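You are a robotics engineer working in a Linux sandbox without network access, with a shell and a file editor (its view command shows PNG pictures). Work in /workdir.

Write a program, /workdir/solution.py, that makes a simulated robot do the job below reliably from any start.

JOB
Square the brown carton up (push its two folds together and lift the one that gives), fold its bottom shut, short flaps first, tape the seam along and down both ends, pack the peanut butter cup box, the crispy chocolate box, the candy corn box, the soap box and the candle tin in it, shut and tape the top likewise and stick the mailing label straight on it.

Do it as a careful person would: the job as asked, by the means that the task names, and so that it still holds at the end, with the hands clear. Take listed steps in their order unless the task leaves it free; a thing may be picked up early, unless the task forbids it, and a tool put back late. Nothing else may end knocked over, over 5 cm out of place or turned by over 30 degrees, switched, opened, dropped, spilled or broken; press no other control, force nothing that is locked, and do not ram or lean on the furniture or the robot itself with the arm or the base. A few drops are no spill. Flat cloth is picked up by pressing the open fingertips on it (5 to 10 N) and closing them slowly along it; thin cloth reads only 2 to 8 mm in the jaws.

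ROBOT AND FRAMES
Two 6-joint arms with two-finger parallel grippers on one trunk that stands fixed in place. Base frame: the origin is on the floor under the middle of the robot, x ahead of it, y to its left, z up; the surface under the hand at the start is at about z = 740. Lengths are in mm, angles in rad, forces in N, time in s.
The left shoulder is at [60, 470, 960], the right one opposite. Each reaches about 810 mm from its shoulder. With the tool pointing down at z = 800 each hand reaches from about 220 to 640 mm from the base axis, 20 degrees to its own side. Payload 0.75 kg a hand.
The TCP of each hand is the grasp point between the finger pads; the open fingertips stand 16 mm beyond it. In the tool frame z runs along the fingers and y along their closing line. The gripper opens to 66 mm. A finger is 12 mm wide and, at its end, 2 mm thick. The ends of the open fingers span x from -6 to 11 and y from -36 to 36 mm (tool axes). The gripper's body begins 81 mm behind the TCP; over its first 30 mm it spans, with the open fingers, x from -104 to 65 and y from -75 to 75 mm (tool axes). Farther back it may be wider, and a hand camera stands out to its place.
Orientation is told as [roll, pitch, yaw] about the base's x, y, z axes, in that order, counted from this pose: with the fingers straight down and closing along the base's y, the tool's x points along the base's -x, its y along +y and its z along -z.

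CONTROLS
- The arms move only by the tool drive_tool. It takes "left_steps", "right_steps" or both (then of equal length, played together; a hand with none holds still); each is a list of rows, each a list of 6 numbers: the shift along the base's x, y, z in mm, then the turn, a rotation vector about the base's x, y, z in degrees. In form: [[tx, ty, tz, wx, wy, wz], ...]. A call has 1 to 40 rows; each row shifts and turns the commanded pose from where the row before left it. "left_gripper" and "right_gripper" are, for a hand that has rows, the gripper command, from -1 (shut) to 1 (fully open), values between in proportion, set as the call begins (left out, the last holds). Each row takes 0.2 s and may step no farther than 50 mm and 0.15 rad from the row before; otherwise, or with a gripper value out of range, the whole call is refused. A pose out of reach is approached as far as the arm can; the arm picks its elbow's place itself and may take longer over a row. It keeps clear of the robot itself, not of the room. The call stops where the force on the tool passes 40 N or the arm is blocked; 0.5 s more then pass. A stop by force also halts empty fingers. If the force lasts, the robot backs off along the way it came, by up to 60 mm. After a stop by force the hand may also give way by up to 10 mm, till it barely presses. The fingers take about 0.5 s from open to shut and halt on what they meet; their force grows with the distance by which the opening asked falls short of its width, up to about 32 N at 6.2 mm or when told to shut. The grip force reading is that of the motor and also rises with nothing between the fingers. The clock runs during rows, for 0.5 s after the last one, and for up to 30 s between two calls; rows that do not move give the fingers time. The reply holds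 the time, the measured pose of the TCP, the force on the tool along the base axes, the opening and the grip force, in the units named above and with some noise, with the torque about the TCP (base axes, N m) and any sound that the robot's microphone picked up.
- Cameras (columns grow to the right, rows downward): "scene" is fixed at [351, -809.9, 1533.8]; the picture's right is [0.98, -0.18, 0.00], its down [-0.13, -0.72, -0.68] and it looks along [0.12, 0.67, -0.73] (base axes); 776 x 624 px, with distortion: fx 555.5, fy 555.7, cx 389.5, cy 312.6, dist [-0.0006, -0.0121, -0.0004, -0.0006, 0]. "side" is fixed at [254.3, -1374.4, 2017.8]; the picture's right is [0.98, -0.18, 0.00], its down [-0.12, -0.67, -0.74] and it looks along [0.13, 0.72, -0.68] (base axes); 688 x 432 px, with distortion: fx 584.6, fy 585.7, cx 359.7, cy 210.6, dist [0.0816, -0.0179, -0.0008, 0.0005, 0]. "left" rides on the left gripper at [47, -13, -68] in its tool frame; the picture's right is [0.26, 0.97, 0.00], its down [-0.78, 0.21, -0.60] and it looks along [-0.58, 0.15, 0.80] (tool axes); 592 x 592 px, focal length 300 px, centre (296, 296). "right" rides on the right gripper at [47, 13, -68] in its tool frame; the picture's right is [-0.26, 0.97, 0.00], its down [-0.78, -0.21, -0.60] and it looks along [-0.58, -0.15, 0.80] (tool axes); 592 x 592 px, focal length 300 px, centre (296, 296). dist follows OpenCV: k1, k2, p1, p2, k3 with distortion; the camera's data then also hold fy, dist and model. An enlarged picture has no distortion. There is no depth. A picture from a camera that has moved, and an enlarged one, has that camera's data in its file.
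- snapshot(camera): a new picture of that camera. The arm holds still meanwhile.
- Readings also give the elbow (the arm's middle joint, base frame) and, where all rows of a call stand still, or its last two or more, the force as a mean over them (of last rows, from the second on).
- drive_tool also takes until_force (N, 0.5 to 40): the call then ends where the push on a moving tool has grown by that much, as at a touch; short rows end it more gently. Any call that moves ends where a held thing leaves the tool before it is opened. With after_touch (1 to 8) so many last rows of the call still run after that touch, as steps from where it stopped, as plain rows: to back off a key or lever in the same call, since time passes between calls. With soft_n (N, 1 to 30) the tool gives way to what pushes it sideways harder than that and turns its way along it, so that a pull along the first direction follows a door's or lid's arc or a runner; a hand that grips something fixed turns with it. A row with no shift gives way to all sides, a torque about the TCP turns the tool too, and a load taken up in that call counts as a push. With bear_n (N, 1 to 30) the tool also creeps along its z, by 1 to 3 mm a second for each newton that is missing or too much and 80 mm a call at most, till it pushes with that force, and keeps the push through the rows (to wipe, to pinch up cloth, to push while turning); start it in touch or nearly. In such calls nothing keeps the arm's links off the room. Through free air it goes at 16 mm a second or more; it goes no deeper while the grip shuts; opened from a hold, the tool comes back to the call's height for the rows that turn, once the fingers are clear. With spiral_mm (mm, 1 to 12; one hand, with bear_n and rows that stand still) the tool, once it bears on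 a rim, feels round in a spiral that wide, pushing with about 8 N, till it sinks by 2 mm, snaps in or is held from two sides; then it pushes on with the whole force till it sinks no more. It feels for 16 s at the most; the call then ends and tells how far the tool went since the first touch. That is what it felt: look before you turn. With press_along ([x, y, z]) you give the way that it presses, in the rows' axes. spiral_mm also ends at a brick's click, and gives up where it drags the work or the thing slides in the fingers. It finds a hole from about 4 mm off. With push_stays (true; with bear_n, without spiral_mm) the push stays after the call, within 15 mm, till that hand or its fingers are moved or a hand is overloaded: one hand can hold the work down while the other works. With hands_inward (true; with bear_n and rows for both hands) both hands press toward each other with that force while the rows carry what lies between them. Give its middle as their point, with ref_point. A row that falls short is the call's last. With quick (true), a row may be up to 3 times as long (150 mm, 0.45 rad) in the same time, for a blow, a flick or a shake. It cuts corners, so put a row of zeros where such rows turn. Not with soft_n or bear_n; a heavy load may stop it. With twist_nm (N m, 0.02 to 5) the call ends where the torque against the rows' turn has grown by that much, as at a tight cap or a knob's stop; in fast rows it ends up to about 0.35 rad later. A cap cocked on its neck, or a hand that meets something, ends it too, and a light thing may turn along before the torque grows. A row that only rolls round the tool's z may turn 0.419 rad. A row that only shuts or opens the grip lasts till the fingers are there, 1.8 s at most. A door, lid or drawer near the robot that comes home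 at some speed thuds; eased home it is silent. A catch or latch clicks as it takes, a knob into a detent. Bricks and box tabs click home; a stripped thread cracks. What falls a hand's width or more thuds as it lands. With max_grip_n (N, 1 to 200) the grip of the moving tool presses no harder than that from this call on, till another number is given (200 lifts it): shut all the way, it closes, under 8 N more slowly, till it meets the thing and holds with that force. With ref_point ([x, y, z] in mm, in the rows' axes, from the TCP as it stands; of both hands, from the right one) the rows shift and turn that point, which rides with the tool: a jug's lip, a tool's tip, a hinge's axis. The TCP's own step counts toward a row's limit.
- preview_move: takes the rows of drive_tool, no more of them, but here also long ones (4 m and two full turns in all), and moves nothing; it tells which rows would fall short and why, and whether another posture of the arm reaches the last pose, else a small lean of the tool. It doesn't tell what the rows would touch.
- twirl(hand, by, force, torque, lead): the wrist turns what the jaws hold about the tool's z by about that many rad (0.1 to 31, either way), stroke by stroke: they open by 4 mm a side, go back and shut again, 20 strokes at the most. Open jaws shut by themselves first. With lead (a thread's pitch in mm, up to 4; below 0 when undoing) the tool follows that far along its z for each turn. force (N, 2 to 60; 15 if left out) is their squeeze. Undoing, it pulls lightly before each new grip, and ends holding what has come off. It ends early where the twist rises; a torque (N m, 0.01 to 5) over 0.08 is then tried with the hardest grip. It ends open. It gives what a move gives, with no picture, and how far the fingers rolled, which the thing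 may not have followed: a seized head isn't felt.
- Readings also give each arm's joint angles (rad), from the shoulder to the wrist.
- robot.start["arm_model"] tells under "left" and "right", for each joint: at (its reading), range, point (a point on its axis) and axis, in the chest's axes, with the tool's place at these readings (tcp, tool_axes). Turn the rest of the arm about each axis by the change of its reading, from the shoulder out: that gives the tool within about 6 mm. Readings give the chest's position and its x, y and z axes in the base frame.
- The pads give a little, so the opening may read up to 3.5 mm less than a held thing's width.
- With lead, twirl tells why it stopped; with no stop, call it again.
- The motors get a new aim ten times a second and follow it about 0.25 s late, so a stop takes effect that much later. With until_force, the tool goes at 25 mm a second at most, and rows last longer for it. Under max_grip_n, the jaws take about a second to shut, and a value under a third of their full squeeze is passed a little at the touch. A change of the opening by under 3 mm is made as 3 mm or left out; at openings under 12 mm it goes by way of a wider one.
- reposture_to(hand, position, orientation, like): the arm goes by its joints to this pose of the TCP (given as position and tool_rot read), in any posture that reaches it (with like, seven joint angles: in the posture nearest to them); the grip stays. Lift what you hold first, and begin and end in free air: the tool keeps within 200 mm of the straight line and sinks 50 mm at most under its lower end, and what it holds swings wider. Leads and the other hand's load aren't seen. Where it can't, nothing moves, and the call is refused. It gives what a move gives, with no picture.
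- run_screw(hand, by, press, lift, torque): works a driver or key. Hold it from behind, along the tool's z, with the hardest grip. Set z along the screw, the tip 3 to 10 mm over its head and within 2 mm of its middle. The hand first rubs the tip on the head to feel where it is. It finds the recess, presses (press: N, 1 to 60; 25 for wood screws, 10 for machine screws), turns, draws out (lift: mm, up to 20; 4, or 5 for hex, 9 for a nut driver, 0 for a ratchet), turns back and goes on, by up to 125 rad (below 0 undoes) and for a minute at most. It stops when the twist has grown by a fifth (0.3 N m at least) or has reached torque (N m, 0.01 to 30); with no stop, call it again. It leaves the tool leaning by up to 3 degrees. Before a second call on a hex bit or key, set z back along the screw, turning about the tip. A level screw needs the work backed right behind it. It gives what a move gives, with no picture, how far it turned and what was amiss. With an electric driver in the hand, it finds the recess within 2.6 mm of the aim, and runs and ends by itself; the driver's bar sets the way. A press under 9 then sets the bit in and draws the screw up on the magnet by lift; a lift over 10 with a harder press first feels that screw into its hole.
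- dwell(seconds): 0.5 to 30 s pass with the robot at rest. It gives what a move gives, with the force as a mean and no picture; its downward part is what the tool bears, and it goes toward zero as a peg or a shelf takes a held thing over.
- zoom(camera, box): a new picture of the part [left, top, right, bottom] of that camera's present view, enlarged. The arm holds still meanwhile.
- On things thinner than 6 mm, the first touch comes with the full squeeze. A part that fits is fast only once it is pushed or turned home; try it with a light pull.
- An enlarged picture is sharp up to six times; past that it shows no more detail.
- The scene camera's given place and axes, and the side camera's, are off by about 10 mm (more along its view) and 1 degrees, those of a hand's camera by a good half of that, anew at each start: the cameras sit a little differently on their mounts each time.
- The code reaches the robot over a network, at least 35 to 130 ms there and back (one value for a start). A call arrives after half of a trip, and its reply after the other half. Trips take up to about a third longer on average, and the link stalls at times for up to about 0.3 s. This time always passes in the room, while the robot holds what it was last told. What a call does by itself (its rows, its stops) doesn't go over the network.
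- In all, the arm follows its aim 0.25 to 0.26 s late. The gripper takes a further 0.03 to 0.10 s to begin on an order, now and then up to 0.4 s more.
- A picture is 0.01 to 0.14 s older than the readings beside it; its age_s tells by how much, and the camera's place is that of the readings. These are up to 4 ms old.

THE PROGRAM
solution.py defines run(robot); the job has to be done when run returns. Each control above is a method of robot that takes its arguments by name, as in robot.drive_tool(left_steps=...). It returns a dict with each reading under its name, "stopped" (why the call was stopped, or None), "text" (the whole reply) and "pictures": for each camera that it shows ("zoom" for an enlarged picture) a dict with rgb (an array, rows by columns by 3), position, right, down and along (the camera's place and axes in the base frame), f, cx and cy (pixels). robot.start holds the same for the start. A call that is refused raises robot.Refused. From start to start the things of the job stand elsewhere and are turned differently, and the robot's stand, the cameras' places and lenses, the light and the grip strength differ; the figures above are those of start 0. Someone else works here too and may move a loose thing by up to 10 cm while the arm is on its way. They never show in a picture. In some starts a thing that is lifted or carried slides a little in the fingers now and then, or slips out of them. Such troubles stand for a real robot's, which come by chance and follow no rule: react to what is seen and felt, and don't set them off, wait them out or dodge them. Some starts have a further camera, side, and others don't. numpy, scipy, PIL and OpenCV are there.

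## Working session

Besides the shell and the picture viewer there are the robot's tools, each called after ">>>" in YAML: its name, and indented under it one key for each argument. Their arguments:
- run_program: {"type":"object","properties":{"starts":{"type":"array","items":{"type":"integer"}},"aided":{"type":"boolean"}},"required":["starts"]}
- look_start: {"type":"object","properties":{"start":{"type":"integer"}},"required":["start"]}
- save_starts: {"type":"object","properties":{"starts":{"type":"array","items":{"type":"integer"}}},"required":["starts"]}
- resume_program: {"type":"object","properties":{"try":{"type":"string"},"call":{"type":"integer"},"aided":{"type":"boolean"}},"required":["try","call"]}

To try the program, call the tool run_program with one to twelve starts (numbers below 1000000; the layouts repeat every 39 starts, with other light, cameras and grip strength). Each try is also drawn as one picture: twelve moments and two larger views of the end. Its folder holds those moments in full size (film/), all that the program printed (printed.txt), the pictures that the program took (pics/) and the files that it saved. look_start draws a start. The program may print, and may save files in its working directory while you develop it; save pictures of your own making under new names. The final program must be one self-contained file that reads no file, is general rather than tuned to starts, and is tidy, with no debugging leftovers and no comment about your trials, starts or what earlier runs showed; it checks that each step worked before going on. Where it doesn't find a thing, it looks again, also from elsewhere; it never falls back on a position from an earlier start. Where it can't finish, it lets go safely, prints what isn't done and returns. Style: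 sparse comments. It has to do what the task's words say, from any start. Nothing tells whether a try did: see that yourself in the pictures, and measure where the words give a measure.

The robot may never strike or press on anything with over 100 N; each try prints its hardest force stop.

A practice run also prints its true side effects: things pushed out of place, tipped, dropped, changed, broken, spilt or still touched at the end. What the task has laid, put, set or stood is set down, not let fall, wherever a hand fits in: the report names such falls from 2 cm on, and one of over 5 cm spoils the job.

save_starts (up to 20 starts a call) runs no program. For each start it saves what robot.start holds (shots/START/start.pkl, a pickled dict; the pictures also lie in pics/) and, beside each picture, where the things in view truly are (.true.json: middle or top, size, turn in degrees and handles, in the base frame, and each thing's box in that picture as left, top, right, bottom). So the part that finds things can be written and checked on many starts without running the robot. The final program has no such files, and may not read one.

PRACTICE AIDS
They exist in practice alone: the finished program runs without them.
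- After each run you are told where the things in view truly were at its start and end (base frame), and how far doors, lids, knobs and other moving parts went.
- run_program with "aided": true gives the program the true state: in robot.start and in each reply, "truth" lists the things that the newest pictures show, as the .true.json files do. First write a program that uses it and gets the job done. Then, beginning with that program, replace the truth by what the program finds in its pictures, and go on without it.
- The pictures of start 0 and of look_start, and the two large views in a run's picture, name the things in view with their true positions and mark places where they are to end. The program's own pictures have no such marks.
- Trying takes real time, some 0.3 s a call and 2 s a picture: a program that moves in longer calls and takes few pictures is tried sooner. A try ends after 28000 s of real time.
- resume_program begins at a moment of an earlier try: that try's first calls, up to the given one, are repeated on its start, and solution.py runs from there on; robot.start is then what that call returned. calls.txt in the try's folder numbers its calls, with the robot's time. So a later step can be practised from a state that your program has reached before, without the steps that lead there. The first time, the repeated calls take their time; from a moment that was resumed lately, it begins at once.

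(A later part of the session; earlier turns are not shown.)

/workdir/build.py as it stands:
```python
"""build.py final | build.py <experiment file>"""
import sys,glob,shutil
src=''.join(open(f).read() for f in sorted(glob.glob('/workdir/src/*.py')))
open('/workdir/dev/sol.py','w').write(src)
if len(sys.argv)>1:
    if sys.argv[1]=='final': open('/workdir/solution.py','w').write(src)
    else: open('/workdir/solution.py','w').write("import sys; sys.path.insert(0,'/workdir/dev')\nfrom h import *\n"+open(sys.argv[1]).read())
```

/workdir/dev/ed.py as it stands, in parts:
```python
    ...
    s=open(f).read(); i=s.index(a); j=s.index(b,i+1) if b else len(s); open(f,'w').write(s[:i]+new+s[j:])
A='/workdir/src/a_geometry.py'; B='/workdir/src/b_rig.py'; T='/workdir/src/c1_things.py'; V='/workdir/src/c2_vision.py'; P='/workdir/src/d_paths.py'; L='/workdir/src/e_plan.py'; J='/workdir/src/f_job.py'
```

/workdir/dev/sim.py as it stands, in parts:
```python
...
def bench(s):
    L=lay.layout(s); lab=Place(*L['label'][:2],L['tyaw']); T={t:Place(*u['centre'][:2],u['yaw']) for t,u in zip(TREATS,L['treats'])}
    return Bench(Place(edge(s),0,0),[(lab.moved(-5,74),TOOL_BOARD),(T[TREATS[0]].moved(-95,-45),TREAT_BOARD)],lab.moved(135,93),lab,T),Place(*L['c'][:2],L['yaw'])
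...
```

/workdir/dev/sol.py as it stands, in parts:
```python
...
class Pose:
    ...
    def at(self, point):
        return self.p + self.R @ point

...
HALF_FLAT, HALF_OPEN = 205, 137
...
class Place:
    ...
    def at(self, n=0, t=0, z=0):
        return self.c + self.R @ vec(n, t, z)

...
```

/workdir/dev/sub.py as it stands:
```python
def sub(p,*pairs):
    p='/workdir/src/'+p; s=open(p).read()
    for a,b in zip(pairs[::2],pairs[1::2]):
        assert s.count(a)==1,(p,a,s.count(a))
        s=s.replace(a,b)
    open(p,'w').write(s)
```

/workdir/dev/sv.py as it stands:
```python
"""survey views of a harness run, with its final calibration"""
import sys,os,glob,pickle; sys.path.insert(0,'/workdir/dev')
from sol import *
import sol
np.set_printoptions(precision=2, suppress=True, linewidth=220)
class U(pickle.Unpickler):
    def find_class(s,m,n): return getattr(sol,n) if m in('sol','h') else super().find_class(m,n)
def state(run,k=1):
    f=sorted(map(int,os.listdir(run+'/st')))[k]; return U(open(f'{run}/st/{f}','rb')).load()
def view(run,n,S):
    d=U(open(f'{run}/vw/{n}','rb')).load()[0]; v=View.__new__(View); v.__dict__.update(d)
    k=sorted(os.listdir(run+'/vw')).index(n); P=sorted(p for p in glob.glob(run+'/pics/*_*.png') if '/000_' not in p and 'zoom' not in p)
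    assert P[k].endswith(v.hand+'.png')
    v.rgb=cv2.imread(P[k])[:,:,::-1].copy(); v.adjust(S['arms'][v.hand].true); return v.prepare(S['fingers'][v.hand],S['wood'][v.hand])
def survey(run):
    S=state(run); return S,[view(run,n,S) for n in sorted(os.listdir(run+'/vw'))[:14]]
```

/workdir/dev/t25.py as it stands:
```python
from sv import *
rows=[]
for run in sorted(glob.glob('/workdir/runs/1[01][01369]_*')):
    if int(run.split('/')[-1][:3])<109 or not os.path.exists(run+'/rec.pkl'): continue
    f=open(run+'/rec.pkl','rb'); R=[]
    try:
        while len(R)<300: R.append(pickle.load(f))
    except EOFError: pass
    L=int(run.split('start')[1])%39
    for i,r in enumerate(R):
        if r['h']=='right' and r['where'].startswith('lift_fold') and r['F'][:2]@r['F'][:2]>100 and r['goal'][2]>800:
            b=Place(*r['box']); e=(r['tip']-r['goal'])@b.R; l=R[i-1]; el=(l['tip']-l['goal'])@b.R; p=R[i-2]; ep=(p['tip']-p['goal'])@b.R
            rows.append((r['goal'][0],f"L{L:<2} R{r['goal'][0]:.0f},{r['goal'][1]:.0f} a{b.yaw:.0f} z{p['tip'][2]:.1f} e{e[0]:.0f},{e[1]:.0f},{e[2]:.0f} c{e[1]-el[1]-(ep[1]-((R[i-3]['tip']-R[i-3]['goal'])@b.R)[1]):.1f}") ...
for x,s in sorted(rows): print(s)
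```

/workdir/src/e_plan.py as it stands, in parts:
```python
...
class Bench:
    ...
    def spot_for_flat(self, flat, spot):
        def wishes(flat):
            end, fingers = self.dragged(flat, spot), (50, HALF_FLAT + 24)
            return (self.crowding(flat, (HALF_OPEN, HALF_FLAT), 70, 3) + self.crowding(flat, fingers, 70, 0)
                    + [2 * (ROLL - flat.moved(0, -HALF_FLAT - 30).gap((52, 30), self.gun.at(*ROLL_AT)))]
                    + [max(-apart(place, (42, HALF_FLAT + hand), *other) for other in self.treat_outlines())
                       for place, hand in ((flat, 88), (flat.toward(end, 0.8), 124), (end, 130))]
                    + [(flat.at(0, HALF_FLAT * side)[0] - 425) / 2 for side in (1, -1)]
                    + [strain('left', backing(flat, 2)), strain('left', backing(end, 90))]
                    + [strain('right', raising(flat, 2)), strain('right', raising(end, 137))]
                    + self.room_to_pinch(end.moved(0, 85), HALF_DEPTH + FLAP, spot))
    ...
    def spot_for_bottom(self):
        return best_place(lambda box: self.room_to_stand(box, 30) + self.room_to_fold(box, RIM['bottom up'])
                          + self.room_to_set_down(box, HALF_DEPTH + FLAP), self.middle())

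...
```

```bash
cd /workdir && sed -i "s/r\['where'\].startswith('lift_fold')/'lift_fold' in r['where']/" dev/t25.py && ./py dev/t25.py | paste -d'|' - - - ; head -20 dev/rec.py | cut -c1-200
```

```text
L19 R304,-155 a-6 z753.7 e-10,20,9 c29.4|L19 R307,-136 a-7 z757.1 e-9,20,9 c37.2|L19 R308,-131 a-7 z755.7 e-10,22,10 c39.7
L19 R309,-130 a-7 z754.2 e-6,-7,-14 c-7.8|L19 R313,-127 a-6 z756.3 e1,2,2 c1.2|L2  R343,-217 a2 z754.2 e-4,5,-1 c0.1
L4  R357,-114 a8 z754.9 e-5,2,-3 c-0.9|L19 R359,-150 a-3 z756.8 e-3,2,-3 c-0.7|L34 R374,-52 a-7 z753.5 e-3,1,1 c1.0
L23 R384,-182 a-0 z755.9 e-3,3,-0 c-0.5|L1  R386,-128 a-5 z753.6 e-4,3,-2 c-1.0|L8  R386,-124 a-3 z754.8 e-0,1,-2 c-1.1
L25 R391,-184 a-4 z756.1 e-1,3,-0 c0.0|L13 R391,-206 a-4 z752.3 e-3,1,-2 c-0.7|L15 R392,-134 a-4 z755.3 e-3,2,-2 c-0.6
L38 R392,-192 a-2 z754.5 e-4,2,-2 c-0.4|L29 R395,-180 a-2 z755.1 e-4,4,-1 c0.3|L18 R396,-172 a-2 z755.4 e-2,1,-2 c-0.5
L33 R396,-161 a-1 z753.7 e-3,4,-1 c1.0|L20 R397,-244 a-4 z754.5 e-2,1,-2 c-0.7|L5  R398,-77 a-1 z756.3 e-3,3,-4 c-1.0
L28 R399,-8 a0 z755.4 e-3,4,0 c-0.2|L36 R403,-16 a-1 z756.4 e-4,2,-8 c-2.4|L29 R404,-172 a7 z755.5 e-3,4,-2 c0.5
L24 R404,-168 a-1 z755.2 e-0,1,-1 c-0.2|L17 R404,-165 a1 z756.2 e-6,4,1 c0.6|L37 R404,-110 a0 z756.3 e-5,3,-1 c0.5
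L10 R405,-191 a6 z754.3 e-2,3,-1 c0.4|L12 R406,-120 a0 z756.0 e-2,1,-1 c0.2|L7  R407,-187 a8 z753.0 e-1,3,-0 c0.3
L0  R407,-228 a-1 z754.1 e-3,1,-1 c-0.6|L3  R407,-138 a1 z752.8 e-5,2,-4 c-0.4|L31 R408,-133 a-0 z756.3 e-5,5,-1 c0.4
L27 R408,-147 a1 z755.9 e-1,1,-1 c0.0|L16 R408,-169 a0 z754.3 e-5,5,-1 c0.8|L30 R409,-168 a-1 z754.2 e-2,1,-2 c-0.8
L8  R409,-114 a3 z754.1 e-4,3,-2 c0.0|L14 R409,-187 a1 z752.0 e-2,2,-2 c0.1|L11 R410,-168 a-0 z755.6 e-1,-1,-2 c-0.3
L7  R411,-189 a8 z755.4 e-1,2,0 c-0.9|L10 R412,-187 a9 z755.2 e-1,1,0 c0.8|L9  R413,-154 a7 z756.0 e-4,1,-3 c0.3
L32 R413,-188 a2 z752.7 e-1,2,-3 c-0.4|L21 R415,-94 a6 z754.0 e-4,3,-1 c-0.9|
"""rec.py RUN first last [l|r]: tip and error in the carton's axes"""
import sys,pickle; sys.path.insert(0,'/workdir/dev')
from sol import *
import glob
np.set_printoptions(precision=1, suppress=True, linewidth=220)
def load(run):
    f=open(glob.glob(f'/workdir/runs/{run}/rec.pkl')[0],'rb'); R=[]
    while True:
        try: R.append(pickle.load(f))
        except EOFError: return R
if __name__=='__main__':
    lo,hi=map(int,sys.argv[2:4])
    for r in load(sys.argv[1]):
        if lo<=r['n']<=hi and r['h'][0] in ''.join(sys.argv[4:5] or 'lr'):
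            b=Place(*r['box']); I=lambda v:np.round(v).astype(int)
            print(r['n'],r['h'][0],r['where'].split('/')[-1],I(b.local(r['goal'])),'e',(r['tip']-r['goal'])@b.R,'r%.0f'%np.degrees(norm(to_rotvec(r['R']@r['GR'].T))),'F',I(r['F']@b.R),'read',I(np.arra
```

```bash
cd /workdir && cat > /tmp/e8.py <<'E'
from sub import sub
sub('e_plan.py', """                    + [(flat.at(0, HALF_FLAT * side)[0] - 425) / 2 for side in (1, -1)]
""", """                    + [(abs(flat.at(0, HALF_FLAT * side)[0] - 390) - 35) / 2 for side in (1, -1)]
""")
E
cat > dev/t26.py <<'E'
import sys; sys.path.insert(0,'/workdir/dev')
from sim import *
for n in range(39):
    B,flat=bench(n); spot=B.spot_for_bottom(); p=B.spot_for_flat(flat,spot)
    print(n,np.round(p.values).astype(int),'same'*(p is flat),int(p.at(0,205)[0]),int(p.at(0,-205)[0]))
E
./py dev/t26.py > /tmp/a.txt; ./py /tmp/e8.py && python3 build.py && ./py dev/t26.py > /tmp/b.txt; diff /tmp/a.txt /tmp/b.txt | grep '^[<>]' | sort -k2,2n -s
```

```text
< 4 [347  39  11]  306 387
> 4 [360  40  11]  319 400
< 7 [387 -29   9]  355 418
> 7 [388 -29   9]  355 419
< 8 [403  54   3]  392 413
> 8 [403  54   3]  393 413
< 10 [391 -46   2]  382 399
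> 10 [387 -31   7]  360 413
< 13 [397 -44  -3]  408 385
> 13 [399 -44  -4]  412 385
< 15 [392  27  -3]  401 382
> 15 [394  28  -3]  403 383
< 23 [397 -17  -2]  402 390
> 23 [386 -19   1]  382 388
< 29 [383 -12   9]  352 413
> 29 [380 -14   8]  352 406
< 32 [403 -23   3]  392 413
> 32 [403 -23   3]  393 412
< 34 [386  91  -7]  411 359
> 34 [403 113   3]  393 412
```

```bash
cd /workdir && ls && grep -n "def spot_for_flat" -A48 src/e_plan.py && diff -r src src_bak_0510 | wc -l
```

```text
build.py
dev
exp
last.sh
lg
mont.py
pics
py
runs
sh.sh
shots
sm
solution.py
src
src_aided_bak
src_bak_0200
src_bak_0330
src_bak_0430
src_bak_0510
start0
v
84:    def spot_for_flat(self, flat, spot):
85-        def wishes(flat):
86-            end, fingers = self.dragged(flat, spot), (50, HALF_FLAT + 24)
87-            return (self.crowding(flat, (HALF_OPEN, HALF_FLAT), 70, 3) + self.crowding(flat, fingers, 70, 0)
88-                    + [2 * (ROLL - flat.moved(0, -HALF_FLAT - 30).gap((52, 30), self.gun.at(*ROLL_AT)))]
89-                    + [max(-apart(place, (42, HALF_FLAT + hand), *other) for other in self.treat_outlines())
90-                       for place, hand in ((flat, 88), (flat.toward(end, 0.8), 124), (end, 130))]
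91-                    + [(abs(flat.at(0, HALF_FLAT * side)[0] - 390) - 35) / 2 for side in (1, -1)]
92-                    + [strain('left', backing(flat, 2)), strain('left', backing(end, 90))]
93-                    + [strain('right', raising(flat, 2)), strain('right', raising(end, 137))]
94-                    + self.room_to_pinch(end.moved(0, 85), HALF_DEPTH + FLAP, spot))
95-        if max(wishes(flat)) <= 4:
96-            return flat
97-        return best_place(wishes, Place(405, flat.c[1], 0))
98-
99-    def spot_for_bottom(self):
100-        return best_place(lambda box: self.room_to_stand(box, 30) + self.room_to_fold(box, RIM['bottom up'])
101-                          + self.room_to_set_down(box, HALF_DEPTH + FLAP), self.middle())
102-
103-    def spot_for_taping(self, now, rim):
104-        grasp, (first_end, seam, second_end) = Grasp(10), tape_track(rim + SKIN)
105-        track = [(-148, *first_end[0][1:]), seam[0], seam[2], (144, *second_end[0][1:]), second_end[-1]]
106-
107-        def wishes(box):
108-            return (self.room_to_stand(box, 65) + self.room_to_stand(now.toward(box, 0.6), 80)
109-                    + [1.5 * (strain('right', grasp.rolling(box, *point[:3]), grasp.loads) + 10) for point in track]
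110-                    + [strain('left', straddling(box, rim)), strain('left', steadying(box, rim))]
111-                    + strains(both(lambda h, out: caging(h, box, rim, out), (0,))))
112-        return best_place(wishes, self.middle(54))
113-
114-    def spot_for_lying(self, spot):
115-        def wishes(box):
116-            return (self.crowding(box, (HALF_DEPTH + SKIN, HALF_T), 10) + self.crowding(box.moved(-43), (94, 124), 110)
117-                    + self.room_to_pinch(box, HALF_DEPTH + SKIN, spot)
118-                    + strains(both(lambda h, out: clamping(h, box, 90, out=out), (0,))))
119-        return best_place(wishes, Place(max(425, spot.c[0]), spot.c[1], 0))
120-
121-    def spot_for_packing(self):
122-        def wishes(box):
123-            return (self.room_to_stand(box, 45) + self.room_to_fold(box, RIM['upright'])
124-                    + self.room_to_set_down(box, HALF_DEPTH + SKIN)
125-                    + [strain('left', stowing(treat, box, 42, 940)) for treat in TREATS[:2]]
126-                    + [122 - min(box.gap(FOOTPRINT, place.at()) for place in self.treats.values())])
127-        return best_place(wishes, self.middle())
128-
129-    def grazed(self, poses):
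130-        """The treats that the end of the gripper's body comes near at these poses."""
131-        points = np.array([pose.at(point) for pose in poses for point in GRIPPER_END])
132-        return [t for t, (place, half) in zip(self.treats, self.treat_outlines())
239
```

```bash
cd /workdir; cat build.py; cat dev/t26.py
```

```text
"""build.py final | build.py <experiment file>"""
import sys,glob,shutil
src=''.join(open(f).read() for f in sorted(glob.glob('/workdir/src/*.py')))
open('/workdir/dev/sol.py','w').write(src)
if len(sys.argv)>1:
    if sys.argv[1]=='final': open('/workdir/solution.py','w').write(src)
    else: open('/workdir/solution.py','w').write("import sys; sys.path.insert(0,'/workdir/dev')\nfrom h import *\n"+open(sys.argv[1]).read())
import sys; sys.path.insert(0,'/workdir/dev')
from sim import *
for n in range(39):
    B,flat=bench(n); spot=B.spot_for_bottom(); p=B.spot_for_flat(flat,spot)
    print(n,np.round(p.values).astype(int),'same'*(p is flat),int(p.at(0,205)[0]),int(p.at(0,-205)[0]))
```

```bash
cd /workdir && grep -n "def spot_for_flat" -A14 v/final_v4.py; cat /tmp/a.txt | paste - /tmp/b.txt; cat sm; cat lg
```

```text
1262:    def spot_for_flat(self, flat, spot):
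1263-        def wishes(flat):
1264-            end, fingers = self.dragged(flat, spot), (50, HALF_FLAT + 24)
1265-            return (self.crowding(flat, (HALF_OPEN, HALF_FLAT), 70, 3) + self.crowding(flat, fingers, 70, 0)
1266-                    + [2 * (ROLL - flat.moved(0, -HALF_FLAT - 30).gap((52, 30), self.gun.at(*ROLL_AT)))]
1267-                    + [max(-apart(place, (42, HALF_FLAT + hand), *other) for other in self.treat_outlines())
1268-                       for place, hand in ((flat, 88), (flat.toward(end, 0.8), 124), (end, 130))]
1269-                    + [(flat.at(0, HALF_FLAT * side)[0] - 425) / 2 for side in (1, -1)]
1270-                    + [strain('left', backing(flat, 2)), strain('left', backing(end, 90))]
1271-                    + [strain('right', raising(flat, 2)), strain('right', raising(end, 137))]
1272-                    + self.room_to_pinch(end.moved(0, 85), HALF_DEPTH + FLAP, spot))
1273-        if max(wishes(flat)) <= 4:
1274-            return flat
1275-        return best_place(wishes, Place(405, flat.c[1], 0))
1276-
0 [405 -61   0]  405 405	0 [405 -61   0]  405 405
1 [397  27  -4]  410 384	1 [397  27  -4]  410 384
2 [385 -55   6]  363 407	2 [385 -55   6]  363 407
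3 [401  22   1]  397 404	3 [401  22   1]  397 404
4 [347  39  11]  306 387	4 [360  40  11]  319 400
5 [405  84   0]  404 406	5 [405  84   0]  404 406
6 [416  -6   0]  415 415	6 [416  -6   0]  415 415
7 [387 -29   9]  355 418	7 [388 -29   9]  355 419
8 [403  54   3]  392 413	8 [403  54   3]  393 413
9 [395  -3   8]  365 424	9 [395  -3   8]  365 424
10 [391 -46   2]  382 399	10 [387 -31   7]  360 413
11 [405  -8   0]  405 405	11 [405  -8   0]  405 405
12 [405  47   2]  399 410	12 [405  47   2]  399 410
13 [397 -44  -3]  408 385	13 [399 -44  -4]  412 385
14 [405 -30   0]  405 404	14 [405 -30   0]  405 404
15 [392  27  -3]  401 382	15 [394  28  -3]  403 383
16 [405 -10   0]  405 405	16 [405 -10   0]  405 405
17 [403   2   0]  402 404	17 [403   2   0]  402 404
18 [400  -6  -3]  409 389	18 [400  -6  -3]  409 389
19 [393  37   5]  373 411	19 [393  37   5]  373 411
20 [405 -79  -3]  414 395	20 [405 -79  -3]  414 395
21 [396  61   5]  377 414	21 [396  61   5]  377 414
22 [404  43   1]  400 408	22 [404  43   1]  400 408
23 [397 -17  -2]  402 390	23 [386 -19   1]  382 388
24 [405 -10   0]  405 405	24 [405 -10   0]  405 405
25 [398 -28  -3]  409 387	25 [398 -28  -3]  409 387
26 [397 101   8]  369 424	26 [397 101   8]  369 424
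27 [405  14   0]  405 405	27 [405  14   0]  405 405
28 [399 155   0]  398 398	28 [399 155   0]  398 398
29 [383 -12   9]  352 413	29 [380 -14   8]  352 406
30 [405 -10   0]  405 405	30 [405 -10   0]  405 405
31 [405  28   0]  405 405	31 [405  28   0]  405 405
32 [403 -23   3]  392 413	32 [403 -23   3]  393 412
33 [405   0   1]  401 408	33 [405   0   1]  401 408
34 [386  91  -7]  411 359	34 [403 113   3]  393 412
35 [405  90   0]  405 405	35 [405  90   0]  405 405
36 [403 153   0]  403 403	36 [403 153   0]  403 403
37 [403  52   0]  402 404	37 [403  52   0]  402 404
38 [397 -30  -3]  407 386	38 [397 -30  -3]  407 386
#!/bin/bash
# sm RUNNUMBER: the unusual lines of each log
for d in /workdir/runs/$1_*; do r=$(basename $d); echo "=== ${r#*_start} L$(( ${r#*_start} % 39 ))"; /workdir/lg $r | grep -v "^-- [^#]*$" | grep -v "  \[[0-9]*\] \(flat\|tube\|bott\|upri\|on i\) [^ET]*$" | grep -v "frame\|bare 0\|hold\|label moved\|label on .*s0.[5-9]\|degrees off\|s0.[6-9][0-9] $" | sed 's/ heard//; s/[0-9]*:\([rS]\)/\1/g; s/ (the readings.*//' | cut -c1-150 | paste -sd' ' | sed 's/  */ /g'; done
#!/bin/bash
# lg RUN [grep-pattern]: filtered log
grep -v "stops so far: [0-9]*\(, the hardest at [0-9]* N\)\?$" /workdir/runs/$1/log.txt | grep -v "\] let_go" | sed 's/; the commanded pose is now.*//; s/ (the readings are.*//; s/Trying to [^:]*: //' | grep "${2:-.}" | cut -c1-230
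```

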